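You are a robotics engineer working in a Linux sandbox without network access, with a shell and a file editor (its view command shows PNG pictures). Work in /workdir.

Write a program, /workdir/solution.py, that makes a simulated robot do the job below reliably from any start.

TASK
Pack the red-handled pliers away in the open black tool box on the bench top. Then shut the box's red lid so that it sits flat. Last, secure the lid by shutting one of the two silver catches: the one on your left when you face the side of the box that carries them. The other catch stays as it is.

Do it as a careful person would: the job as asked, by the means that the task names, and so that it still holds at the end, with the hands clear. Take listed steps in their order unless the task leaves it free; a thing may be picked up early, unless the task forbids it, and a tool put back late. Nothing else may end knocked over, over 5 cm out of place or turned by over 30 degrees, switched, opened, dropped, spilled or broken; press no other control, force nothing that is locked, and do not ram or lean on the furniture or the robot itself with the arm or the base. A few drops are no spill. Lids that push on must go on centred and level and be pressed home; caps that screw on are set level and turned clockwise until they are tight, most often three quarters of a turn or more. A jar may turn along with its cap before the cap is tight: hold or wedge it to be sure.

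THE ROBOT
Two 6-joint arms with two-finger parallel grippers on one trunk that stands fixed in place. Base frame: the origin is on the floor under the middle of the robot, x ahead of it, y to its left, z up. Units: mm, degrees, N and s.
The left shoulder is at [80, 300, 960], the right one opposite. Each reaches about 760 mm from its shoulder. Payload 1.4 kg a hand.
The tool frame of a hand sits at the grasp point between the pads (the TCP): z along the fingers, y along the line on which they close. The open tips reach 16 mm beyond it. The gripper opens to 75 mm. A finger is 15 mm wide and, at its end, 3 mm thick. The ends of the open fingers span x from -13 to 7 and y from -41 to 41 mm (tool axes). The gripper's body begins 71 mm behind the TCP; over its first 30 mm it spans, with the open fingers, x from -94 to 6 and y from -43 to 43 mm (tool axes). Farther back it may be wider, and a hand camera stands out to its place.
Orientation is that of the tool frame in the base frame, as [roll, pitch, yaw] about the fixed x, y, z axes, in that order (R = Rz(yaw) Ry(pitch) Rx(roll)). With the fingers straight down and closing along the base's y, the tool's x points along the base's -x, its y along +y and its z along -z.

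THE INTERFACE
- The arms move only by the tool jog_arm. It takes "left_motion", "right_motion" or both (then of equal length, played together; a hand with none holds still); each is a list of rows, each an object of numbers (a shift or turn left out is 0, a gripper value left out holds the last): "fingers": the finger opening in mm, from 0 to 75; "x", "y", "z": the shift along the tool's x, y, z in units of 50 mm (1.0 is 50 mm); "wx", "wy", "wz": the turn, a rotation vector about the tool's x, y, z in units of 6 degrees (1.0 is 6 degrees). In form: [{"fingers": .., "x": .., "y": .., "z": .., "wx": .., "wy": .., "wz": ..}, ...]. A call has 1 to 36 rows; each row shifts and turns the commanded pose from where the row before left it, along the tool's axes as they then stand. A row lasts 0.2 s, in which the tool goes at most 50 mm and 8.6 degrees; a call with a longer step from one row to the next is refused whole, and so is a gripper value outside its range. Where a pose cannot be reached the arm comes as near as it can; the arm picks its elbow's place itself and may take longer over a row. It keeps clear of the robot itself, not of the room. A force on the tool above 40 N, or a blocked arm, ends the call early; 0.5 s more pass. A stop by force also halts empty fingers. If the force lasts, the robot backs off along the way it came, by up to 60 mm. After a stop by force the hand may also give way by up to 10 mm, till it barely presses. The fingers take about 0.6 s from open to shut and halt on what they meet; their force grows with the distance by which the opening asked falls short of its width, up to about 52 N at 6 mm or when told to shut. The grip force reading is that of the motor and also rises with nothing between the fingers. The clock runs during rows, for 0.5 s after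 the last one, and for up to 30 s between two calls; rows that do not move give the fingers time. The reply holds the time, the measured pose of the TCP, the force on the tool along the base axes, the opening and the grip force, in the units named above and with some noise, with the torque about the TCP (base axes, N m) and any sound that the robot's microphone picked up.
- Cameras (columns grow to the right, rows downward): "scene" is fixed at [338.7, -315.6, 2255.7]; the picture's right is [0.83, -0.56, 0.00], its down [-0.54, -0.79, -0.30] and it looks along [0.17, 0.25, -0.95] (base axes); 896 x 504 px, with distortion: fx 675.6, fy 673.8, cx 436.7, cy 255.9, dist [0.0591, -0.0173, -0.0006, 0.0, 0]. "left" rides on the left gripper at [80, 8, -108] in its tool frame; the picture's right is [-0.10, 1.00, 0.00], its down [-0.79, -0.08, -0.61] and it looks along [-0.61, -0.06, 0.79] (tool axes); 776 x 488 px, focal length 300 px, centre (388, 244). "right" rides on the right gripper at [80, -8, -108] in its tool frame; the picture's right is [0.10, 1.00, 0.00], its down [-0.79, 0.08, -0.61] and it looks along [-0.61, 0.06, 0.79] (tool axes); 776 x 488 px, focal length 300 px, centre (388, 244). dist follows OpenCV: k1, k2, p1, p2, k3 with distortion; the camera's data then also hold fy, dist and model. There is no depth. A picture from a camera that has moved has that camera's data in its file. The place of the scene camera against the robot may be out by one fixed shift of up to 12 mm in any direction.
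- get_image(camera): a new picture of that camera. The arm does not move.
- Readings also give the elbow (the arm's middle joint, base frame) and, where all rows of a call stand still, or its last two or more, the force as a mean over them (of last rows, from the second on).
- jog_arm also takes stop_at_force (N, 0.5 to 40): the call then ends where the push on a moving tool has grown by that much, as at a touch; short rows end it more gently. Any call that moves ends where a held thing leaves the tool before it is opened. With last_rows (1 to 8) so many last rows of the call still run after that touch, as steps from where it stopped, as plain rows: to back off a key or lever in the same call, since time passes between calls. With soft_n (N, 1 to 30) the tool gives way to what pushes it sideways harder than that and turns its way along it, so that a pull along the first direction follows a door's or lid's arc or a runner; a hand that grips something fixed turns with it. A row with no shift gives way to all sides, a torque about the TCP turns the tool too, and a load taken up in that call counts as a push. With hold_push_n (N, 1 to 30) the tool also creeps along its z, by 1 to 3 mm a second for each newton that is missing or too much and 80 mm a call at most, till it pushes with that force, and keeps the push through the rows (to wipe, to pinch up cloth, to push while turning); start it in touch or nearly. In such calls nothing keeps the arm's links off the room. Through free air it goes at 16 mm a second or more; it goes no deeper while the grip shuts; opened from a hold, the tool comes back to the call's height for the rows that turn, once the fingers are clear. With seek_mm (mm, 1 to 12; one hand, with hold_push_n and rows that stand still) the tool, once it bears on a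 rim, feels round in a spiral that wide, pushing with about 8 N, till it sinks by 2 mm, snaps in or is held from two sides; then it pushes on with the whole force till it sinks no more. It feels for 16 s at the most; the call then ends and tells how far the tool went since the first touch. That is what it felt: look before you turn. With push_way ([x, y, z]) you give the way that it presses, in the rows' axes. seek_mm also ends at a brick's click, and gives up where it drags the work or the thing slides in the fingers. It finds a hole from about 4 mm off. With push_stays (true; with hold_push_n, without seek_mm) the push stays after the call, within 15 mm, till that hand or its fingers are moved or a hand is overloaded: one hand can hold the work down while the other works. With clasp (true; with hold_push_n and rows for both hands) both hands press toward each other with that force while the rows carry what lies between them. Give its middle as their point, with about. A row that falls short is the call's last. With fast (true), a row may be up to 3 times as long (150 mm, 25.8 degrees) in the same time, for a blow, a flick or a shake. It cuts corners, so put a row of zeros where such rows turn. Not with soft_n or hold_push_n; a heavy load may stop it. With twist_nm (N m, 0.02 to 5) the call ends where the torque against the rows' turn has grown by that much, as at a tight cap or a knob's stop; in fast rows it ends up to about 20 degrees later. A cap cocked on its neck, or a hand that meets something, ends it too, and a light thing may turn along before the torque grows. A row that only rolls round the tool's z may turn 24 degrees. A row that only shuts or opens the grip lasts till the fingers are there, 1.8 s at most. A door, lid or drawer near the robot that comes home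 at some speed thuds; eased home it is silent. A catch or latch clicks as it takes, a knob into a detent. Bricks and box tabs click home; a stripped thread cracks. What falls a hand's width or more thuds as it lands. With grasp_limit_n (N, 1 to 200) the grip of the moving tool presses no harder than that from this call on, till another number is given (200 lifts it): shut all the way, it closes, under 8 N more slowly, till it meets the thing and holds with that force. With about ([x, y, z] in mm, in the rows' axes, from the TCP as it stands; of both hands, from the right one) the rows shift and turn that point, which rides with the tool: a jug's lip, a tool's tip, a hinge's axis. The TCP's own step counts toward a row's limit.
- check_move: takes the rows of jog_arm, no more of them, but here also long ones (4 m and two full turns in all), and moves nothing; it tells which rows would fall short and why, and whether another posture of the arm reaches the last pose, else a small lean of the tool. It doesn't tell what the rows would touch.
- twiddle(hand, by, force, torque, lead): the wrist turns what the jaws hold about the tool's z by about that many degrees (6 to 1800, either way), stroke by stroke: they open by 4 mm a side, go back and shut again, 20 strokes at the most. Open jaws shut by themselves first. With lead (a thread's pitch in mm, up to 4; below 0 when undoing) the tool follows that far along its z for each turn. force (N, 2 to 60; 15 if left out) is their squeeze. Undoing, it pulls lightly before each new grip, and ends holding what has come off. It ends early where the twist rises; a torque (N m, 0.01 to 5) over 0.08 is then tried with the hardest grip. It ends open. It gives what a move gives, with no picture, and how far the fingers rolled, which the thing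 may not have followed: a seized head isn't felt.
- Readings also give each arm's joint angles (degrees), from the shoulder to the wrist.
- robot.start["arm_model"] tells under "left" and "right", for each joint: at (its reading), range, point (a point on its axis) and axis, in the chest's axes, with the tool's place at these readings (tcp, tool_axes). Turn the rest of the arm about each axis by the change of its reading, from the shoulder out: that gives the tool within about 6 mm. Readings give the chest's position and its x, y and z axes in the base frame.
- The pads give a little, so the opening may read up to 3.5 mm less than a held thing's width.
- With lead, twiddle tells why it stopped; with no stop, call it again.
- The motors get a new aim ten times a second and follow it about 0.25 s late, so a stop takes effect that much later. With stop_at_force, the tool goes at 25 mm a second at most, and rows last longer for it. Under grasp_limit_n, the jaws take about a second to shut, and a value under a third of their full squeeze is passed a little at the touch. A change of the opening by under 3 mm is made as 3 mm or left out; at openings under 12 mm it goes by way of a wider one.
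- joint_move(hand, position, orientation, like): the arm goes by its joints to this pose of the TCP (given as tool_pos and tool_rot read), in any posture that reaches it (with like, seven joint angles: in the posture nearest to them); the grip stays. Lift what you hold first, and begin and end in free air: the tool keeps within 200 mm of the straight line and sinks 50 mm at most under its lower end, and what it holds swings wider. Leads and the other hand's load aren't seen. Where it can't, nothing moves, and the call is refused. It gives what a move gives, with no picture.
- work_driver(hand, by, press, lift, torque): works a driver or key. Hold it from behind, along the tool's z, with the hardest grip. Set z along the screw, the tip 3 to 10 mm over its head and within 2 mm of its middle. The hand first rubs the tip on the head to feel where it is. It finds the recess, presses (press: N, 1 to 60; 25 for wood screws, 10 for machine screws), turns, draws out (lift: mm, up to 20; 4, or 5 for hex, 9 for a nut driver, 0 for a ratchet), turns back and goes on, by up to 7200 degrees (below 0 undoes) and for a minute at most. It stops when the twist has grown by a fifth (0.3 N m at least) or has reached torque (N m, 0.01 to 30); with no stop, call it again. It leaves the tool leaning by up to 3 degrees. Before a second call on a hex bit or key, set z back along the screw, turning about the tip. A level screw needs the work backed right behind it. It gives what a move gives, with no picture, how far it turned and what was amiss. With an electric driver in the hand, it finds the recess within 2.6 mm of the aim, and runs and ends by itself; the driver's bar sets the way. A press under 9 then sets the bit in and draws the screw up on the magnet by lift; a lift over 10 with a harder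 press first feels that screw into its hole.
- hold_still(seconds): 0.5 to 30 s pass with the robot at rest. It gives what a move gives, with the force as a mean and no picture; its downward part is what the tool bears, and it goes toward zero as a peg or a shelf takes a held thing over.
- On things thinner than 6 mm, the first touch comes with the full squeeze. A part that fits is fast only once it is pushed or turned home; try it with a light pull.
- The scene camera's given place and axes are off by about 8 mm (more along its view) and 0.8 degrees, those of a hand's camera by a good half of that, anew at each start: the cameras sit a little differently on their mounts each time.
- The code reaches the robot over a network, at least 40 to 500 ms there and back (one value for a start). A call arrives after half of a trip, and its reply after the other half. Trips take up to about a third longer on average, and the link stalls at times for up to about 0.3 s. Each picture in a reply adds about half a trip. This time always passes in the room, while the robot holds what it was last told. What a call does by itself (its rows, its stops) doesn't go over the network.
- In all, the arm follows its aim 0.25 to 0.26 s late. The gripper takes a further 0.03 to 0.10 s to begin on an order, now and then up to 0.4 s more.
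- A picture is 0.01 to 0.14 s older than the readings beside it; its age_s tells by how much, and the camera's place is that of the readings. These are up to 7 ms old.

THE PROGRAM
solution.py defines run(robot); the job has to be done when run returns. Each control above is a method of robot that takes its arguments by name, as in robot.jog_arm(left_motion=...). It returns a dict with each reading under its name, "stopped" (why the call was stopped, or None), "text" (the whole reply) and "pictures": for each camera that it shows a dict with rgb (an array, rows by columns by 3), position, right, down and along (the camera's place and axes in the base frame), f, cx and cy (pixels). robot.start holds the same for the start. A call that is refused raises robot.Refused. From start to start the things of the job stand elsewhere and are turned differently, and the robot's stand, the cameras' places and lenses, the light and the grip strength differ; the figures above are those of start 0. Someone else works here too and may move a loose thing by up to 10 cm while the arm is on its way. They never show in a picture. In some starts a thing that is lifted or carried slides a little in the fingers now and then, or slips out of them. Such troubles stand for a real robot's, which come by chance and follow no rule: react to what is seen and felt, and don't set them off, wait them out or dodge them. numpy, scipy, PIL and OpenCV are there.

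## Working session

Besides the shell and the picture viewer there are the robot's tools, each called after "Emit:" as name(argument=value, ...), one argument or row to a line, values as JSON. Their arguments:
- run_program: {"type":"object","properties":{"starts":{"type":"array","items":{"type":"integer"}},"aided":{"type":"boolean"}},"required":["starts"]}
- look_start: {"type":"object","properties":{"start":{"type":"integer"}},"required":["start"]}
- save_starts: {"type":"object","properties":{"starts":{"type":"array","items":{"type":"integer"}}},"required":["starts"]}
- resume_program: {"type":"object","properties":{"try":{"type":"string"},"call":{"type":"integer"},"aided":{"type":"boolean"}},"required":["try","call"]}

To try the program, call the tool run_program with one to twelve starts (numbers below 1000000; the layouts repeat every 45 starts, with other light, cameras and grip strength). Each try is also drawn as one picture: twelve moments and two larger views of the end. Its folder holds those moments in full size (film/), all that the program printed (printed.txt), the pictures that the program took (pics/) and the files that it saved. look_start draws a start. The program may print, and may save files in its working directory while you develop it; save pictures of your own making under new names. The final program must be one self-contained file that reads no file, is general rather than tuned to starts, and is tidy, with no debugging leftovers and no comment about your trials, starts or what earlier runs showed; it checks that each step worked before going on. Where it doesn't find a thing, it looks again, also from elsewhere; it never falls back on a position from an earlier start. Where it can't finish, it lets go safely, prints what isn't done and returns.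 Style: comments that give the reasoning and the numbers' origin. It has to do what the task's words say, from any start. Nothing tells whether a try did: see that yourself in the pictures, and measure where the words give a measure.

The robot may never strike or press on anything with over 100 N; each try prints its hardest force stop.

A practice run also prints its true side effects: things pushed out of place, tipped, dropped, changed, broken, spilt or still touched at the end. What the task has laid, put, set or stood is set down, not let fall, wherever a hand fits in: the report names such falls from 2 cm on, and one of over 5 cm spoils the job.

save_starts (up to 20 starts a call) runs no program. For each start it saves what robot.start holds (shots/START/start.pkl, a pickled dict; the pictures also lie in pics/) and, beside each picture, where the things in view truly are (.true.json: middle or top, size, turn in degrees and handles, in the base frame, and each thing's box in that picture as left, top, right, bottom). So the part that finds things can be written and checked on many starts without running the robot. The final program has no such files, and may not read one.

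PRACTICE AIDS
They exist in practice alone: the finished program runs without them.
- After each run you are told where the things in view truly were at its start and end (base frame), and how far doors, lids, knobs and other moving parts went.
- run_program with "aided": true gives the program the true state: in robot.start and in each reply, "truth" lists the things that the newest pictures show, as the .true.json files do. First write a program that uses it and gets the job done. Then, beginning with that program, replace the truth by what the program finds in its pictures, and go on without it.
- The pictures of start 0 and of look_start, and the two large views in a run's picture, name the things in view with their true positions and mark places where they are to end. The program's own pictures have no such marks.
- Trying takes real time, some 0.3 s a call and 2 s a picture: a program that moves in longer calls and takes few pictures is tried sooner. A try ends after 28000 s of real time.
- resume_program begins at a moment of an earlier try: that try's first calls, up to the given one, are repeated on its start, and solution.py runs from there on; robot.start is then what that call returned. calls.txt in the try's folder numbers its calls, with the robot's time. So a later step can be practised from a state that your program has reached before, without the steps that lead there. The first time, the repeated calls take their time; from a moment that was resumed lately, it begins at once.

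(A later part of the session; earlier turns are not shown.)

```bash
cd /workdir; cat src/3_rig.py; cat src/8_run.py
```

```text
# ---------------------------------------------------------------- what the robot knows
# The fingertips lie up to 30 mm from where the motors read them, and the cameras are not quite where
# they are said to be. One Kalman filter therefore estimates, from every picture, the places of the
# things together with the errors of the arms (joint offsets, a shifted shoulder) and of the cameras.

BOX, PLIERS, SCENE = slice(0, 3), slice(3, 6), slice(6, 12)
OFFSETS = {'left': slice(12, 18), 'right': slice(27, 33)}
SHOULDER = {'left': slice(18, 21), 'right': slice(33, 36)}
MOUNT = {'left': slice(21, 27), 'right': slice(36, 42)}
OFFSET_SPREAD = np.array([0.6, 0.5, 0.4, 2.2, 2.0, 2.2])    # adds up to the stated 2 to 6 degrees at the hand
SHOULDER_SPREAD = np.array([9, 4, 2])                       # measured with the hand cameras
MOUNT_SPREAD = np.array([4.5, 4.5, 7, 0.45, 0.45, 0.45])    # a good half of the scene camera's stated errors
SCENE_SPREAD = np.array([10, 10, 14, 0.7, 0.7, 0.7])
FRICTION = np.array([0.15, 0.42, 0.38, 0.42, 0.3, 0.27])    # a little under the degrees by which each joint trails


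def lying(place, height):
    """The pose of a thing that lies at place = (x, y, yaw)."""
    place = np.asarray(place, float)
    return shift(place[..., 0], place[..., 1], height) @ turn('z', place[..., 2])


def box_pose(x):
    return lying(x[BOX], BENCH)


def pliers_pose(x):
    return lying(x[PLIERS], BENCH + PLIERS_HEIGHT)


def tool_pose(hand, read_angles, x):
    return Arm(hand, x[SHOULDER[hand]]).tool(read_angles + x[OFFSETS[hand]])


class Belief:
    def __init__(self, x, covariance):
        self.x, self.covariance = x, covariance

    def reset(self, part, value, spread):
        """A belief in which this part is known only so roughly, as after a thing was moved."""
        x, covariance = self.x.copy(), self.covariance.copy()
        x[part] = value
        covariance[part, :] = covariance[:, part] = 0
        covariance[part, part] = np.diag(np.square(spread))
        return Belief(x, covariance)

    def loosen(self, part, spread):
        """A belief in which this part may have drifted by so much."""
        covariance = self.covariance.copy()
        covariance[part, part] += np.diag(np.square(spread))
        return Belief(self.x, covariance)

    def observe(self, view, outline, relative, slack, width, screens=(), bend=lambda d, points: points):
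        """Match an outline whose pose in the camera's frame is relative(x), give or take slack (mm, degrees).

        A seventh parameter is left to bend it. Returns the match and the belief that follows from it."""
        expected = relative(self.x)
        slope = slopes(lambda x: difference(expected, relative(x)), self.x)
        root = np.linalg.cholesky(slope @ self.covariance @ slope.T + np.diag(np.repeat(slack, 3) ** 2))
        match = Match(view, outline, lambda d: expected @ displacement(d[..., :6] @ root.T), bend, 7, width, screens)
        gain = self.covariance @ slope.T @ np.linalg.inv(root).T
        learnt = np.eye(6) - np.linalg.inv(np.eye(7) + match.information)[:6, :6]
        return match, Belief(self.x + gain @ match.d[:6], self.covariance - gain @ learnt @ gain.T)


class Rig:
    """The robot, moved and read in true coordinates as far as the belief knows them."""

    def __init__(self, robot):
        self.robot, self.reading, self.clicked = robot, robot.start, False
        arm = np.r_[OFFSET_SPREAD, SHOULDER_SPREAD, MOUNT_SPREAD]
        self.belief = Belief(np.zeros(42), np.diag(np.r_[np.ones(6), SCENE_SPREAD, arm, arm] ** 2))
        self.mount = {hand: inverse(self.read_pose(hand)) @ given_pose(robot.start['pictures'][hand]) for hand in SIDE}
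        self.command = {hand: self.read_angles(hand) for hand in SIDE}
        self.lag = {hand: np.zeros(6) for hand in SIDE}
        self.bias = {hand: np.zeros(6) for hand in SIDE}
        self.astray = {hand: False for hand in SIDE}
        self.load = {hand: None for hand in SIDE}   # the pliers' pose in the tool's frame, while it holds them

    def read_pose(self, hand):
        pose = shift(*self.reading[hand + '_tool_pos'])
        pose[:3, :3] = Rotation.from_euler('xyz', self.reading[hand + '_tool_rot'], degrees=True).as_matrix()
        return pose

    def read_angles(self, hand):
        """From the tool's pose, which is read more finely than the joints are."""
        return Arm(hand).joints(self.read_pose(hand))

    def arm(self, hand):
        return Arm(hand, self.belief.x[SHOULDER[hand]])

    def angles(self, hand):
        return self.read_angles(hand) + self.belief.x[OFFSETS[hand]]

    def tool(self, hand):
        return self.arm(hand).tool(self.angles(hand))

    def camera(self, hand, x):
        """The hand camera's pose in the tool's frame, for the filter's state x."""
        return self.mount[hand] @ displacement(x[MOUNT[hand]])

    def distance(self, hand, tool):
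        return length((self.tool(hand) - tool)[:3, 3])

    def opening(self, hand):
        return self.reading[hand + '_width']

    def holds(self, hand):
        return self.load[hand] is not None

    def picture(self, camera, hands=SIDE):
        """A new view with these hands' arms masked, and the camera's pose as a function of the filter's state."""
        view = View(self.robot.get_image(camera=camera)['pictures'][camera])
        if camera == 'scene':
            def pose(x):
                return view.given @ displacement(x[SCENE])
        else:
            q = Arm(camera).joints(view.given @ inverse(self.mount[camera]))

            def pose(x):
                return tool_pose(camera, q, x) @ self.camera(camera, x)
        view.pose, view.pose_for = pose(self.belief.x), pose
        for hand in hands:
            parts = self.arm(hand).parts(self.angles(hand), self.opening(hand))
            for centres, radii in parts[:4] if hand == camera else parts:
                view.hide_balls(centres, radii, 6)
        if camera in SIDE:      # the fingers' square roots, which loom large so near the lens
            width = self.opening(camera) / 2 + 27
            view.hide(carry(self.tool(camera), corners((-40, -width, -72), (6, width, -62))), 6)
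        return view

    def learn_mount(self, hand, views):
        """The fingers stand still in their camera's pictures, and stay dark where all else is bright at times."""
        view = View(self.robot.start['pictures'][hand])
        view.maps = np.min([view.maps] + [v.maps for v in views], 0)
        match, belief = self.belief.observe(view, fingers_outline(self.opening(hand)),
                                            lambda x: inverse(self.camera(hand, x)), (0.4, 0.1), 2)
        if match.share > 0.8:
            self.belief = belief
        return match.share > 0.8

    def jog(self, motions, **options):
        """Play rows, given for each hand that moves; False if the robot stopped short."""
        return self.note(self.robot.jog_arm(**{hand + '_motion': rows for hand, rows in motions.items()}, **options))

    def note(self, reading):
        self.reading = reading
        self.clicked = self.clicked or 'click' in reading['text'].partition('heard:')[2]
        short = [hand for hand in SIDE if hand + ' hand out of reach' in reading['text']]
        for hand in SIDE:
            if self.opening(hand) < 9:      # the pliers are nowhere thinner than 13 mm, so they have slipped out
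                self.load[hand] = None
            if reading['stopped'] or hand in short:
                self.lose_aim(hand)         # a stop leaves both aims where the tools have got to
        return not reading['stopped'] and not short

    def stopped_by_slip(self):
        return 'left the tool' in (self.reading['stopped'] or '')

    def lose_aim(self, hand):
        self.command[hand], self.lag[hand], self.bias[hand] = self.read_angles(hand), np.zeros(6), np.zeros(6)
        self.astray[hand] = True

    def fix_aim(self, hand):
        """Rows are steps from the aim, which a stop leaves unknown by the joints' sag. A joint move sets it anew."""
        self.lose_aim(hand)
        command = self.command[hand] + Arm(hand).give(self.angles(hand), PLIERS_WEIGHT * self.holds(hand))
        pose = Arm(hand).tool(command)
        turned = Rotation.from_matrix(pose[:3, :3]).as_euler('xyz', degrees=True)
        with contextlib.suppress(self.robot.Refused):       # as at the very end of the arm's reach
            if self.note(self.robot.joint_move(hand=hand, position=pose[:3, 3].tolist(), orientation=turned.tolist(),
                                               like=list(self.reading[hand + '_joint angles']))):
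                self.command[hand], self.astray[hand] = command, False

    def grip(self, hand, opening, force=200):
        # A row that does nothing but open the fingers under load turns the aim; one with the slightest shift does not.
        rows = [{'fingers': float(opening), 'z': 0.001}] + [{}] * 5 if opening else [{'fingers': 0.0}, {}, {}]
        self.jog({hand: rows}, grasp_limit_n=force)
        return self.opening(hand)

    def aim(self, hand, commands, pace=30):
        """Lead the motors through these joint angles at so many mm a row; False if the robot stopped short."""
        commands = np.vstack([self.command[hand], np.clip(commands, JOINT_LOW, JOINT_HIGH)])
        fine = resample(commands, np.linspace(0, 1, 20 * len(commands)))
        poses = Arm(hand).tool(fine)
        steps = difference(poses[:-1], poses[1:])
        cost = np.maximum(length(steps[:, :3]) / pace, length(steps[:, 3:]) / min(7, pace / 3))     # in rows
        cost = np.r_[0, np.cumsum(cost + 1e-9)]
        count = int(cost[-1]) + 2
        marks = np.r_[0, np.linspace(0.4 / count, 1 - 0.4 / count, count), 1] * cost[-1]    # short first and last rows
        rows = rows_through(hand, resample(fine, np.interp(marks, cost, np.linspace(0, 1, len(fine))))) + [{}]
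        drift = np.sqrt(cost[-1] * pace / 500)      # the errors change a little with the posture
        self.belief = self.belief.loosen(OFFSETS[hand], 0.1 * drift * OFFSET_SPREAD).loosen(SHOULDER[hand], [drift] * 3)
        for first in range(0, len(rows), 36):
            if not self.jog({hand: rows[first:first + 36]}):
                return False
        self.command[hand] = commands[-1]
        return True

    def squeeze(self, forces):
        """Hands that already touch something push harder by these forces, and ease off again.

        It is all one call, so that the pushes rise and fall together and none outlasts it."""
        shares = np.r_[np.linspace(0, 1, 7), 1, np.linspace(1, 0, 7)][:, None]
        bends = {hand: Arm(hand).give(self.angles(hand), force) for hand, force in forces.items()}
        return self.jog({hand: rows_through(hand, self.command[hand] + shares * bend) for hand, bend in bends.items()})

    def follow(self, hand, path, pace=30, push=(0, 0, 0)):
        """Go through these true joint angles, leading each joint by its friction; push is a force (N) at each."""
        commands, last = [], self.angles(hand)
        for q, force in zip(path, np.broadcast_to(push + PLIERS_WEIGHT * self.holds(hand), (len(path), 3))):
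            self.lag[hand] = np.clip(self.lag[hand] + 3 * (q - last), -FRICTION, FRICTION)
            lead = self.bias[hand] + self.lag[hand] + Arm(hand).give(q, force)
            commands.append(q - self.belief.x[OFFSETS[hand]] + lead)
            last = q
        return self.aim(hand, commands, pace)

    def settle(self, hand, tool, tolerance=2.0):
        """In free air, work off what the soft joints are short of the place they were last sent to."""
        for _ in range(4):
            miss = tool[:3, 3] - self.tool(hand)[:3, 3]
            if not tolerance < length(miss) < 20:       # more than that is no sag, but a stop
                break
            # The elbow sticks and then jumps by a degree, so the other joints do most of it.
            slope = slopes(lambda q: Arm(hand).tool(q)[:3, 3], self.angles(hand))
            shares = slope.T * np.array([1, 1, 0.4, 3, 3, 0])[:, None]
            step = 0.9 * shares @ np.linalg.solve(slope @ shares + np.eye(3), miss)
            lag = np.clip(self.lag[hand] + 3 * step, -FRICTION, FRICTION)
            command = self.command[hand] + step + lag - self.lag[hand]
            self.bias[hand], self.lag[hand] = self.bias[hand] + step, lag
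            self.aim(hand, [command], 8)

    def line(self, hand, tool, pace=10, push=(0, 0, 0)):
        """Straight to a pose."""
        here = self.tool(hand)
        poses = here @ displacement(np.linspace(0, 1, 9)[1:, None] * difference(here, tool))
        return self.follow(hand, self.arm(hand).joints(poses), pace, push)

    def place(self, hand, tool, tolerance=2.0):
        """Straight to a pose in free air, and exactly."""
        for _ in range(2):
            self.line(hand, tool)
            self.settle(hand, tool, tolerance)
            if self.distance(hand, tool) < 20:
                return
            self.fix_aim(hand)
        raise Trouble('the %s hand does not get to its place' % hand)


def resample(points, shares):
    return np.stack([np.interp(shares, np.linspace(0, 1, len(points)), column) for column in points.T], -1)


def rows_through(hand, commands):
    poses = Arm(hand).tool(commands)
    steps = difference(poses[:-1], poses[1:]) / (50, 50, 50, 6, 6, 6)
    return [dict(zip(('x', 'y', 'z', 'wx', 'wy', 'wz'), step.tolist())) for step in steps]


# ---------------------------------------------------------------- the job

def get_ready(arms):
    arms.find_box()
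    for hand in SIDE:
        arms.park(OTHER[hand])
        arms.calibrate(hand)


def stand_clear(arms):
    """Draw back from whatever the hands are at, the one that pushes first. A hand with the pliers keeps them."""
    for hand in ('right', 'left'):
        if not arms.parked(hand) and not arms.holds(hand):
            if arms.reading[hand + '_grip_force'] > 5 and arms.opening(hand) > 9:
                arms.grip(hand, OPEN)
            arms.lift_off(hand)
    for hand in ('right', 'left'):
        arms.park(hand)


def attempt(arms, step, *more):
    """Carry out a step; what went wrong, if anything."""
    try:
        step(arms, *more)
    except (Trouble, arms.robot.Refused) as trouble:
        return str(trouble)


STEPS = [(get_ready, 'finding the tool box'), (pack_pliers, 'packing the pliers'),
         (shut_lid, 'shutting the lid'), (shut_catch, 'shutting the left catch')]


def run(robot):
    arms = Mover(robot)
    for i, (step, _) in enumerate(STEPS):
        for _ in range(4):      # each step takes up its work from whatever state it finds
            trouble = attempt(arms, step)
            if not trouble:
                break
            if arms.box_known:
                attempt(arms, stand_clear)
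                attempt(arms, Mover.survey)
        else:
            print('Not done: %s; %s.' % (', '.join(name for _, name in STEPS[i:]), trouble))
            break
    for hand in filter(arms.holds, SIDE):
        if attempt(arms, put_back, hand) and arms.holds(hand):
            print('The %s hand still has the pliers, as it found no place to set them down.' % hand)
    if arms.box_known and attempt(arms, stand_clear):
        print('The hands are not drawn back.')
```

```bash
cd /workdir; cat src/5_moves.py; cat src/4_sight.py; cat build.sh; cat dev/hooks.py; ls; ls -d tries/089* 2>/dev/null | head
```

```text
# ---------------------------------------------------------------- moving about

def pointing(place, heading, tilt, roll=0.0):
    """A tool pose whose fingers lean from straight down toward a heading."""
    attitude = turn('z', heading) @ turn('y', -np.asarray(tilt)) @ DOWN @ turn('z', roll)
    return shift(*np.moveaxis(place, -1, 0)) @ attitude


def resting(hand):
    """Drawn back from the bench, out of the other arm's way and the scene camera's."""
    return pointing(np.array([270, 340.0 * SIDE[hand], 1010]), 10 * SIDE[hand], 10)


class Mover(Sight):
    """Plans and drives collision-free moves."""

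    def obstacles(self, hand):
        """All that a hand passes at a distance: flat things on the bench count as a 20 mm layer."""
        other = OTHER[hand]
        return (bench_block(20) + room_blocks(self.box) + self.box_blocks() + self.arm(other).blocks(self.angles(other))
                + ([(self.tool(other) @ self.load[other], (-88, -28, -8), (88, 28, 8))] if self.holds(other) else []))

    def balls(self, hand, q):
        return self.arm(hand).balls(q, self.opening(hand), self.load[hand])

    def over_bench(self, hand, q):
        """How far in from the bench's edge the carried pliers are, so that a slip would not take them to the floor."""
        return (self.arm(hand).tool(q) @ self.load[hand])[..., 0, 3] - BENCH_EDGE if self.holds(hand) else np.inf

    def over_box(self, hand, q):
        """How far the carried pliers would be from the box, should they swing down in the fingers."""
        if not self.holds(hand):
            return np.inf
        tool = self.arm(hand).tool(q)
        (centres, radii), grip = pliers_balls(tool @ self.load[hand]), tool[..., None, :3, 3]
        ways = [unit(unit(centres - grip) - (0, 0, down)) for down in (0.6, 1.5, 9)]
        reach = length(centres - grip)[..., None]
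        return least(*[clearance((grip + reach * way, radii), solid_box(self.box)) for way in ways])

    def route(self, hand, goal, blocks):
        """A path of joint angles: straight, or bent as little as keeps 35 mm clear (less near its ends)."""
        start, t = self.angles(hand), np.linspace(0, 1, 21)[:, None]

        def path(bends):
            aside = (1 - t) * bends[..., None, :6] + t * bends[..., None, 6:]
            return start + t * (goal - start) + 3 * t * (1 - t) * aside

        def rooms(bends):
            q = path(bends)
            return np.stack(np.broadcast_arrays(least(clearance(self.balls(hand, q), blocks), 35 + joint_room(q)),
                                                20 + self.over_bench(hand, q) / 3, 25 + self.over_box(hand, q)), -1)

        def score(bends):       # the arm's own clearance counts most
            return np.minimum((rooms(bends) - wanted).min(-2), 0) @ (1, 0.7, 0.3) - 0.06 * length(bends)

        bends = np.zeros(12)
        straight = rooms(bends)
        wanted = least(35, straight[0] - 2 + 120 * t, straight[-1] - 2 + 120 * t[::-1])
        if (straight < wanted).any():
            reach = np.tile([50, 70, 70, 70, 50, 50], 2)
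            bends, _ = maximise(score, -reach, reach, 120, 12)
            if (rooms(bends) < np.minimum(wanted - 2, 15))[:, :2].any():
                raise Trouble('the %s arm has no clear way' % hand)
        return path(bends)

    def travel(self, hand, tool, pace=35):
        """Through free air to a pose. A slip in either hand stops the robot, but is no reason not to go on."""
        for _ in range(3):
            if self.astray[hand]:
                self.fix_aim(hand)
            self.bias[hand] = np.zeros(6)
            path = self.route(hand, self.arm(hand).joints(tool), self.obstacles(hand))
            self.follow(hand, path[1:], pace)
            if self.distance(hand, tool) < 25:
                return
            if self.reading['stopped'] and not self.stopped_by_slip():
                break
            self.lose_aim(hand)
        raise Trouble('the %s arm was stopped on its way' % hand)

    def parked(self, hand):
        return self.distance(hand, resting(hand)) < 40

    def park(self, hand):
        if not self.parked(hand) and not self.holds(hand):
            self.travel(hand, resting(hand))

    def lift_off(self, hand):
        """Ease a push, then draw the fingers back along themselves."""
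        clear = self.tool(hand) @ shift(z=-50)
        for _ in range(3):      # the robot stops once if it takes the lid for a held thing that slips
            if self.follow(hand, [self.angles(hand)], 12) and self.line(hand, clear):
                break

    def face(self, hand, target, eye, roll=0.0):
        """Bring the hand's camera as near to eye as is safe, so that a point shows above the fingers in its picture."""
        arm, blocks = self.arm(hand), self.obstacles(hand)

        def score(q):
            camera = arm.tool(q) @ self.mount[hand]
            sight = unit(carry(inverse(camera), [target])[..., 0, :])
            room = clearance(self.balls(hand, q), blocks)
            return (4 * np.minimum(room - 50, 0) - length(camera[..., :3, 3] - eye)
                    - 400 * length(sight - unit(np.array([0, -0.36, 1]))) - 0.5 * np.abs(q[..., 5] - roll))

        q, _ = maximise(score, (-60, -30, 35, -70, 25, -100), (75, 90, 150, 75, 155, 100), 150)
        self.travel(hand, arm.tool(q))

    def view_from(self, hand, target, eye, roll=0.0):
        self.face(hand, target, eye, roll)
        return self.look(hand)

    def find_box(self):
        self.look('scene')
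        for hand in SIDE:       # a wrist may start right beside the open lid, so it draws back more than it rises
            self.line(hand, shift(x=-70, z=40) @ self.tool(hand), 25)
        for _ in range(3):
            if self.look('scene').has_box:
                return
            for hand in SIDE:
                self.line(hand, resting(hand), 25)
                if self.look(hand).has_box:
                    return
        raise Trouble('the tool box was not found')

    def survey(self):
        """Look the scene over afresh, with both arms out of the picture."""
        for hand in SIDE:
            self.park(hand)
        self.belief = self.belief.loosen(BOX, (8, 8, 2))
        return self.look('scene')

    def calibrate(self, hand):
        """Views of the box from several sides, with the wrist turned differently, give the arm's errors."""
        self.grip(hand, OPEN)
        middle, side = carry(self.box, [(-40, 40, 110)])[0], SIDE[hand]
        eyes = [(340, 260 * side, 1200), (400, middle[1] + 80 * side, 1260), (480, middle[1] + 400 * side, 1180)]
        before, views = self.belief, []
        for round_ in range(3):
            views += [self.view_from(hand, middle, np.add(eye, (-40 * round_, 0, 40 * round_)), roll * (-1) ** round_)
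                      for eye, roll in zip(eyes, (0, 40, -40))]
            # Go through them again, the clearest first, so that no doubtful one misleads the rest.
            self.belief = before
            mounted, left = self.learn_mount(hand, views), list(views)
            while left:
                tries = [self.match_box(view, self.belief) + (view,) for view in left]
                match, belief, view = max(tries, key=lambda t: t[0].found * t[0].share ** 3)
                if match.found < 40 or match.share < 0.6:
                    break
                self.belief = belief
                left.remove(view)
            if len(views) - len(left) >= 3 and (mounted or round_ == 2):
                return
        raise Trouble("the %s hand's camera does not find the tool box" % hand)


# ---------------------------------------------------------------- finding the things

CELL = 4.0      # of a map of the bench within the right arm's reach, at the height of flat things
CELLS = np.array([[(x, y, BENCH + 6) for y in np.arange(-760, 200, CELL)] for x in np.arange(420, 920, CELL)])
FLOOR_CELLS = np.array([(x, y, BOX_FLOOR + PLIERS_HEIGHT)       # the same for the inside of the box, in its frame
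                        for x in np.arange(-194, 196, CELL) for y in np.arange(-98, 100, CELL)])


def first_of_the_best(tries):
    """Of (match, belief) pairs that fit about equally well, the earliest, which assumes the least change."""
    most = max(match.found for match, _ in tries)
    return next(pair for pair in tries if pair[0].found >= 0.92 * most)


class Sight(Rig):
    """Keeps track of the box, the pliers and what lies about them."""

    def __init__(self, robot):
        super().__init__(robot)
        self.lid, self.box_known = LID_OPEN, False
        self.spread, self.pliers_known = 0.0, False
        self.clutter = np.zeros(CELLS.shape[:2], bool)

    @property
    def box(self):
        return box_pose(self.belief.x)

    @property
    def pliers(self):
        return pliers_pose(self.belief.x)

    def box_blocks(self, wall=4):
        return (body_blocks(self.box, wall) + lid_block(self.box, self.lid) + lid_fittings(self.box, self.lid)
                + catch_block(self.box, LEFT_CATCH) + catch_block(self.box, RIGHT_CATCH))

    def look(self, camera):
        """Take a picture, and bring the belief up to date by the box's outline in it."""
        view = self.picture(camera)
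        tries = [self.match_box(view, self.belief)] if self.box_known else []
        if not tries or (tries[0][0].seen > 60 and tries[0][0].share < 0.55):
            # Not where it was, or not seen yet. A place elsewhere has to fit clearly better.
            tries += [self.match_box(view, self.belief.reset(BOX, place, (25, 25, 7)))
                      for place in self.box_guesses(view)]
        scores = [match.found * (1.3 if self.box_known and i == 0 else 1) for i, (match, _) in enumerate(tries)]
        view.has_box = False
        if tries:
            match, belief = tries[int(np.argmax(scores))]
            if match.found >= 25 and match.share >= 0.5:
                self.belief, self.box_known, view.has_box = belief, True, True
                view.pose = view.pose_for(belief.x)
        return view

    def box_stayed(self, hand):
        """A last look before the hand closes in. It refines the box's place; False if someone has moved the box."""
        ends = [(-200, 0, 0), (200, 0, 0)]
        before = carry(self.box, ends)
        if not self.look(hand).has_box:
            self.look('scene')
        return length(carry(self.box, ends) - before).max() < 20

    def match_box(self, view, belief, lid=None):
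        return belief.observe(view, lambda eye: box_outline(eye, self.lid if lid is None else lid),
                              lambda x: inverse(view.pose_for(x)) @ box_pose(x), (1.0, 0.2), 5)

    def fit_lid(self, camera):
        """Take a picture, and settle which of these angles the lid stands at: shut, ajar or open."""
        view = self.picture(camera)
        tries = [self.match_box(view, self.belief, lid) + (lid,) for lid in (0, 6, 12, LID_OPEN)]
        match, belief, lid = max(tries, key=lambda t: t[0].quality)
        if match.found < 40 or match.share < 0.55:
            return False
        self.belief, self.lid = belief, lid
        return True

    def box_guesses(self, view):
        """Places to try, from the large red patches: one of them is the lid."""
        lid_middle = carry(lid_frame(self.lid), [(0, 0, RIM + 35)])[0]
        for patch in red_patches(view)[:2]:
            x, y, _ = np.median(view.on_level(patch, BENCH + lid_middle[2]), 0)
            if len(patch) > 1500 and 400 < x < 1000 and abs(y) < 560:
                for yaw in range(-54, 55, 18):
                    yield (*((x, y) - carry(turn('z', yaw), [lid_middle])[0, :2]), yaw)

    def match_pliers(self, view, belief, pose, slack, spread):
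        """As Belief.observe, for pliers at pose(x) that stand open by about so much; the match tells by how much."""
        match, belief = belief.observe(view, pliers_outline, lambda x: inverse(view.pose_for(x)) @ pose(x), slack, 3,
                                       self.box_blocks(), lambda d, points: spread_out(points, spread + 5 * d[..., 6]))
        match.spread = max(0.0, spread + 5 * match.d[6])
        match.good = match.found >= 35 and match.share > 0.62
        return match, belief

    def behind_lid(self, view, points):
        """Which points the lid may hide, with 12 mm to spare: its red is that of the handles."""
        lid = (self.box @ lid_frame(self.lid), (-212, -132, RIM - 12), (212, 116, LID_TOP + 12))
        return behind(view.pose[:3, 3], points, *lid)

    def pliers_guesses(self, view):
        """Places and spreads to try, from each red patch on the bench that may be a handle."""
        for patch in red_patches(view):
            spots = view.on_level(patch, BENCH + PLIERS_HEIGHT)
            spots = spots[~self.behind_lid(view, spots)]
            if len(spots) < 0.7 * len(patch):
                continue
            x, y, _ = middle = (np.percentile(spots, 5, 0) + np.percentile(spots, 95, 0)) / 2
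            in_box = block_distance(middle[None], *solid_box(self.box)[0])[0] < 0
            if not in_box and 440 < x < 950 and -750 < y < 450:
                # Its long axis gives that handle's direction, but not its sign, nor which handle it is.
                axis = np.linalg.eigh(np.cov(spots[:, :2].T))[1][:, 1]
                guesses = []
                for flip, side, spread in itertools.product((0, 180), (-1, 1), (0, 24)):
                    yaw = np.degrees(np.arctan2(axis[1], axis[0])) + flip + side * (spread / 2 + 3)
                    handle = spread_out(np.array([(-35, 19 * side, 0)]), spread)
                    guesses.append(((*carry(lying((x, y, yaw), 0), -handle)[0, :2], yaw), spread))
                yield guesses

    def find_pliers(self, view):
        """Search a view for the pliers, lying on the bench."""
        def attempt(belief, spread):
            return self.match_pliers(view, belief, pliers_pose, (1.0, 0.5), spread)

        tries = []
        if self.pliers_known:
            tries.append(attempt(self.belief.loosen(PLIERS, (4, 4, 2)), self.spread))
            match = tries[0][0]     # where they are expected, less will do: from close by only part of them shows
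            match.good = match.found >= 25 and match.share > 0.5
        for guesses in itertools.islice(self.pliers_guesses(view), 4):
            if any(match.good and match.share > 0.8 for match, _ in tries):
                break
            tries += [attempt(self.belief.reset(PLIERS, place, (12, 12, 6)), spread) for place, spread in guesses]
        tries = [(match, belief) for match, belief in tries if match.good]
        if tries:
            match, self.belief = first_of_the_best(tries)
            self.spread, self.pliers_known = match.spread, True
            view.pose = view.pose_for(self.belief.x)
            self.note_clutter(view)
        return bool(tries)

    def shows_packed(self, view):
        """Whether a view shows the pliers on the box's floor, where nothing else is red.

        Against the black their red bleeds outward and spoils the outline, so this goes by its area.
        The handles cover 2500 mm^2; half may be hidden, and the bleeding may double it."""
        points = carry(self.box, FLOOR_CELLS)
        pixels = view.project(points)
        seen = view.shows(pixels) & ~self.behind_lid(view, points)
        for wall in body_blocks(self.box):
            seen &= ~behind(view.pose[:3, 3], points, *wall)
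        return view.has_box and 1250 < CELL ** 2 * (sample(view.maps, RED, pixels[seen]) > 0.5).sum() < 6000

    def note_clutter(self, view):
        """Map the sharp edges on the bench: those of other things, and its own. Stains and shadows are softer."""
        light, square = np.log(view.rgb + 15), np.ones((5, 5), np.uint8)
        sharp = (cv2.dilate(light, square) - cv2.erode(light, square)).max(-1) > 0.24
        hidden = cv2.dilate(view.hidden, square, iterations=10) > 0
        eye, points = view.pose[:3, 3], CELLS.reshape(-1, 3)
        pixels = view.project(points)
        seen = view.shows(pixels) & (sample(hidden[None], 0, pixels.round()) == 0) & (unit(eye - points)[:, 2] > 0.6)
        for frame, low, high in self.box_blocks() + solid_box(self.box):
            seen &= ~behind(eye, points, frame, np.subtract(low, 15), np.add(high, 15))
        self.clutter.flat[seen] = sample(sharp[None], 0, pixels[seen].round())
        self.clutter.flat[length(points[:, None] - pliers_balls(self.pliers, self.spread)[0]).min(1) < 22] = False

    def free_room(self, points):
        """How far these points are, over the bench, from anything on that map. Hollows under 80 mm count as full."""
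        near = ndimage.distance_transform_edt(np.pad(~self.clutter, 1)) * CELL <= 40
        room = 40 - ndimage.distance_transform_edt(near) * CELL
        cells = 1 + np.moveaxis(points - CELLS[0, 0], -1, 0)[:2] / CELL
        return ndimage.map_coordinates(room, cells, order=1, mode='nearest')
#!/bin/bash
# ./build.sh -> final solution.py ; ./build.sh dev [script] [state.pkl] -> with dev hooks
cd /workdir
cat src/*.py > solution.py
if [ "$1" = dev ]; then cat dev/hooks.py $2 >> solution.py; fi
if [ -n "$3" ]; then echo "_STATE='$(base64 -w0 $3)'" >> solution.py; fi
python3 -m py_compile solution.py && rm -rf __pycache__ && wc -l solution.py


# ======== DEV ONLY
import threading as _th,os as _os,pickle as _pk,time as _time
_t=_th.Timer(2700,lambda:(print('WATCHDOG',flush=True),_os._exit(3)));_t.daemon=True;_t.start()
np.set_printoptions(precision=1,suppress=True,linewidth=220)
def dbg(*a):
    with open('dbg.txt','a') as f: print(*a,file=f)
def _extra(l): return [x for x in l['text'].split('\n') if x and not x.startswith(('stops so far','clock','left_','right_','chest','left joints','right joints','stopped'))]
class _Count:
    def __init__(s,r): s._r=r;s.start=r.start;s.n=0;s.truth=r.start.get('truth');s.np=0
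    def __getattr__(s,k):
        f=getattr(s._r,k)
        if k=='Refused': return f
        def g(**kw):
            s.n+=1;r=f(**kw)
            if 'truth' in r and r['truth']: s.truth=r['truth']
            return r
        return g
_ri=Rig.__init__
def _init(s,robot): _ri(s,_Count(robot))
Rig.__init__=_init
_jog=Rig.jog
def jog(s,mo,**o):
    ok=_jog(s,mo,**o);l=s.reading
    if not ok or _extra(l): dbg(f"   #{s.robot.n} {list(mo)} STOP/TEXT",l['stopped'],_extra(l))
    return ok
Rig.jog=jog
_fol=Rig.follow
def follow(s,hand,path,pace=30,push=(0,0,0),**o):
    ok=_fol(s,hand,path,pace,push,**o);l=s.reading;T=s.arm(hand).tool(path[-1])
    dbg(f"   #{s.robot.n} t={l['clock']:.0f} {hand[0]} to",T[:3,3],'err',s.tool(hand)[:3,3]-T[:3,3],'dq',s.angles(hand)-path[-1],'F',l[hand+'_wrist_force'],'w',l[hand+'_width'],'' if not np.any(push) else ('push',np.round(np.reshape(push,(-1,3))[-1]).tolist()))
    return ok
Rig.follow=follow
_gr=Rig.grip
def grip(s,hand,*a,**o):
    w=_gr(s,hand,*a,**o);dbg(f"   #{s.robot.n} grip {hand}",a,o,'->',w,s.reading[hand+'_grip_force']);return w
Rig.grip=grip
def _overlay(view,match):
    im=(255*(np.clip(view.rgb[...,::-1],0,255)/255.)**.75).astype(np.uint8);hid=view.hidden>0;im[hid]=im[hid]*.8+(40,0,0)
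    if match is not None:
        P,o,k=match.visible()
        if len(P):
            P=match.bend(match.d,P);u=view.pixels(carry(match.place(match.d),P));n=unit(view.pixels(carry(match.place(match.d),P+o))-u);off,st=match.edges(u,n,k,2)
            for a,b,c in zip(u,off,st): cv2.circle(im,tuple((a*16).astype(int).tolist()),20,(0,255,0) if abs(b)<1.6 and c>.15 else (255,0,255) if c>.15 else (0,255,255),-1,cv2.LINE_AA,4)
    return im
_ms=[]
_ob=Belief.observe
def observe(s,*a,**k):
    m,b=_ob(s,*a,**k);_ms.append((m,b));return m,b
Belief.observe=observe
def _taken(s):
    t=[m for m,b in _ms if b is s.belief];return t[0] if t else (max([m for m,b in _ms],key=lambda m:m.found) if _ms else None)
_lk=Sight.look
def look(s,camera,*a,**k):
    _ms.clear();T0=s.tool(camera) if camera in SIDE else np.eye(4);B0=s.box
    v=_lk(s,camera,*a,**k);m=_taken(s);T1=s.tool(camera) if camera in SIDE else np.eye(4)
    dbg(f" #{s.robot.n} look {camera}",v.has_box,m and (int(m.found),m.seen,m.d),'tries',len(_ms),'box',s.belief.x[BOX],'tcp-in-box moved',(inverse(s.box)@T1)[:3,3]-(inverse(B0)@T0)[:3,3],*((s.belief.x[OFFSETS[camera]],s.belief.x[SHOULDER[camera]]) if camera in SIDE else ()))
    cv2.imwrite(f'v{s.robot.n:03d}_{camera}.jpg',_overlay(v,m));return v
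Sight.look=look
_fp=Sight.find_pliers
def find_pliers(s,view,*a,**k):
    _ms.clear();ok=_fp(s,view,*a,**k);m=_taken(s)
    dbg(f" #{s.robot.n} pliers",ok,m and (int(m.found),m.seen),'tries',len(_ms),s.belief.x[PLIERS],round(s.spread),[(t['centre'],t['yaw']) for t in (s.robot.truth or []) if t['name']=='pliers'])
    cv2.imwrite(f'v{s.robot.n:03d}_pliers.jpg',_overlay(view,m));return ok
Sight.find_pliers=find_pliers
_lm=Rig.learn_mount
def learn_mount(s,hand,views):
    _ms.clear();ok=_lm(s,hand,views);m=_taken(s);dbg(' mount',hand,ok,int(m.found),m.seen,s.belief.x[MOUNT[hand]]);return ok
Rig.learn_mount=learn_mount
def snap(s,*cams):
    for c in cams:
        r=s.robot.get_image(camera=c);cv2.imwrite(f'v{s.robot.n:03d}_snap_{c}.jpg',r['pictures'][c]['rgb'][...,::-1])
    dbg(f' #{s.robot.n} truth',*[f"{t['name'][-5:]}={t['now']}" if 'now' in t else f"{t['name'][-6:]}@{[round(v) for v in t['centre']]}/{t.get('yaw')}/{t.get('tilt')}" for t in (s.robot.truth or []) if 'centre' in t and 'right' not in t['name'] and ('box' in t['name'] or 'pliers' in t['name'])])
_st=Rig.settle
def settle(s,hand,tool,*a):
    n=s.robot.n;_st(s,hand,tool,*a);dbg(f'   #{s.robot.n} settle {s.robot.n-n}x err',s.tool(hand)[:3,3]-tool[:3,3])
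Rig.settle=settle
def keep(s,**extra):
    d={k:v for k,v in s.__dict__.items() if k not in('robot','belief')};d['reading']={k:v for k,v in s.reading.items() if k!='pictures'}
    _pk.dump((d,s.belief.x,s.belief.covariance,extra),open(f'state_{s.robot.n}.pkl','wb'));dbg('  KEPT',s.robot.n)
def resume(cls,robot):
    import base64
    d,x,c,extra=_pk.loads(base64.b64decode(_STATE));s=cls.__new__(cls);s.__dict__.update(d);s.belief=Belief(x,c);s.robot=_Count(robot);return s,extra

_fl=Sight.fit_lid
def fit_lid(s,camera):
    _ms.clear();ok=_fl(s,camera);dbg(f' #{s.robot.n} fit_lid',ok,s.lid,[(int(m.found),m.seen) for m,b in _ms],s.belief.x[BOX]);m=_taken(s);cv2.imwrite(f'v{s.robot.n:03d}_lid.jpg',_overlay(m.view,m));return ok
Sight.fit_lid=fit_lid
def _wrap(name):
    f=globals()[name]
    def g(arms,*a,**k):
        if name in('pick_up','nudge','hand_over','lay_down','take_lid'): keep(arms)
        dbg('==',name,f'#{arms.robot.n}',*[x if np.ndim(x)<2 else '' for x in (a if name!='nudge' else a[0])]);r=f(arms,*a,**k)
        if arms.robot.truth: snap(arms,'scene')
        return r
    globals()[name]=g
for _n in ('take_lid','lower_lid','raise_catch','press_catch','shut_catch','hold_box','nudge','pick_up','hand_over','lay_down'):
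    if _n in globals(): _wrap(_n)

_sq=Rig.squeeze
def squeeze(s,forces):
    ok=_sq(s,forces);dbg(f'   #{s.robot.n} squeeze',*[(h,round(float(length(f))),carry(inverse(s.box)@s.tool(h),[(0,0,16)])[0]) for h,f in forces.items()]);return ok
Rig.squeeze=squeeze

_sl=see_load
def see_load(arms,*a):
    _ms.clear();L=arms.load['right'];ok=_sl(arms,*a);m=_taken(arms);dbg(f' #{arms.robot.n} see_load',m.good,int(m.found),m.seen,[int(x.found) for x,_ in _ms],'moved',difference(L,arms.load['right']),'pliers at',(arms.tool('right')@arms.load['right'])[:3,3])
    cv2.imwrite(f'v{arms.robot.n:03d}_load.jpg',_overlay(m.view,m))
    if arms.robot.truth: snap(arms,'scene')
    return ok
_ss=see_swing
def see_swing(arms,hand):
    L=arms.load[hand];ms=[];M0=Match.__init__
    def mi(s,*a): M0(s,*a);ms.append(s)
    Match.__init__=mi
    try: ok=_ss(arms,hand)
    finally: Match.__init__=M0
    b=max(ms[:-1],key=lambda m:m.found*m.share);dbg(f' #{arms.robot.n} see_swing',hand,ok,'best',int(b.found),b.seen,'as is',int(ms[-1].found),ms[-1].seen,'moved',difference(inverse(L)@PAD[hand],inverse(arms.load[hand])@PAD[hand]))
    cv2.imwrite(f'v{arms.robot.n:03d}_swing.jpg',_overlay(b.view,b if ok else ms[-1]));return ok
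see_load.__name__='see_load'
for _n in ('plan_landing',):
    def _w(f=globals()[_n],n=_n):
        def g(*a):
            r=f(*a)
            import inspect
            if 'rate_lays' not in [x.function for x in inspect.stack()[:4]]: dbg('  ',n,a[1],round(float(r[1]),1),'points',len(r[0]),'steep',round(np.degrees(np.arcsin(abs((a[0].arm(a[1]).tool(r[0][0])@a[0].load[a[1]])[2,0])))),'tilt',[round(np.degrees(np.arccos(-T[2,2]))) for T in a[0].arm(a[1]).tool(r[0][[0,-1]])])
            return r
        return g
    globals()[_n]=_w()

_at=attempt
def attempt(arms,step,*more):
    t=_at(arms,step,*more)
    if t: dbg('TROUBLE',step.__name__,t);print('trouble:',t)
    return t
_fa=Rig.fix_aim
def fix_aim(s,hand): _fa(s,hand);dbg(f'   #{s.robot.n} fix_aim',hand,not s.astray[hand])
Rig.fix_aim=fix_aim
STEPS=[(globals()[f.__name__] if f.__name__!='g' else f,n) for f,n in STEPS]
build.sh
dev
ev.sh
inbox.sh
lg.sh
old
pics
pl.sh
press.sh
runs
sh2.sh
shots
show.sh
solution.py
src
start0
summ.py
summ2.py
```

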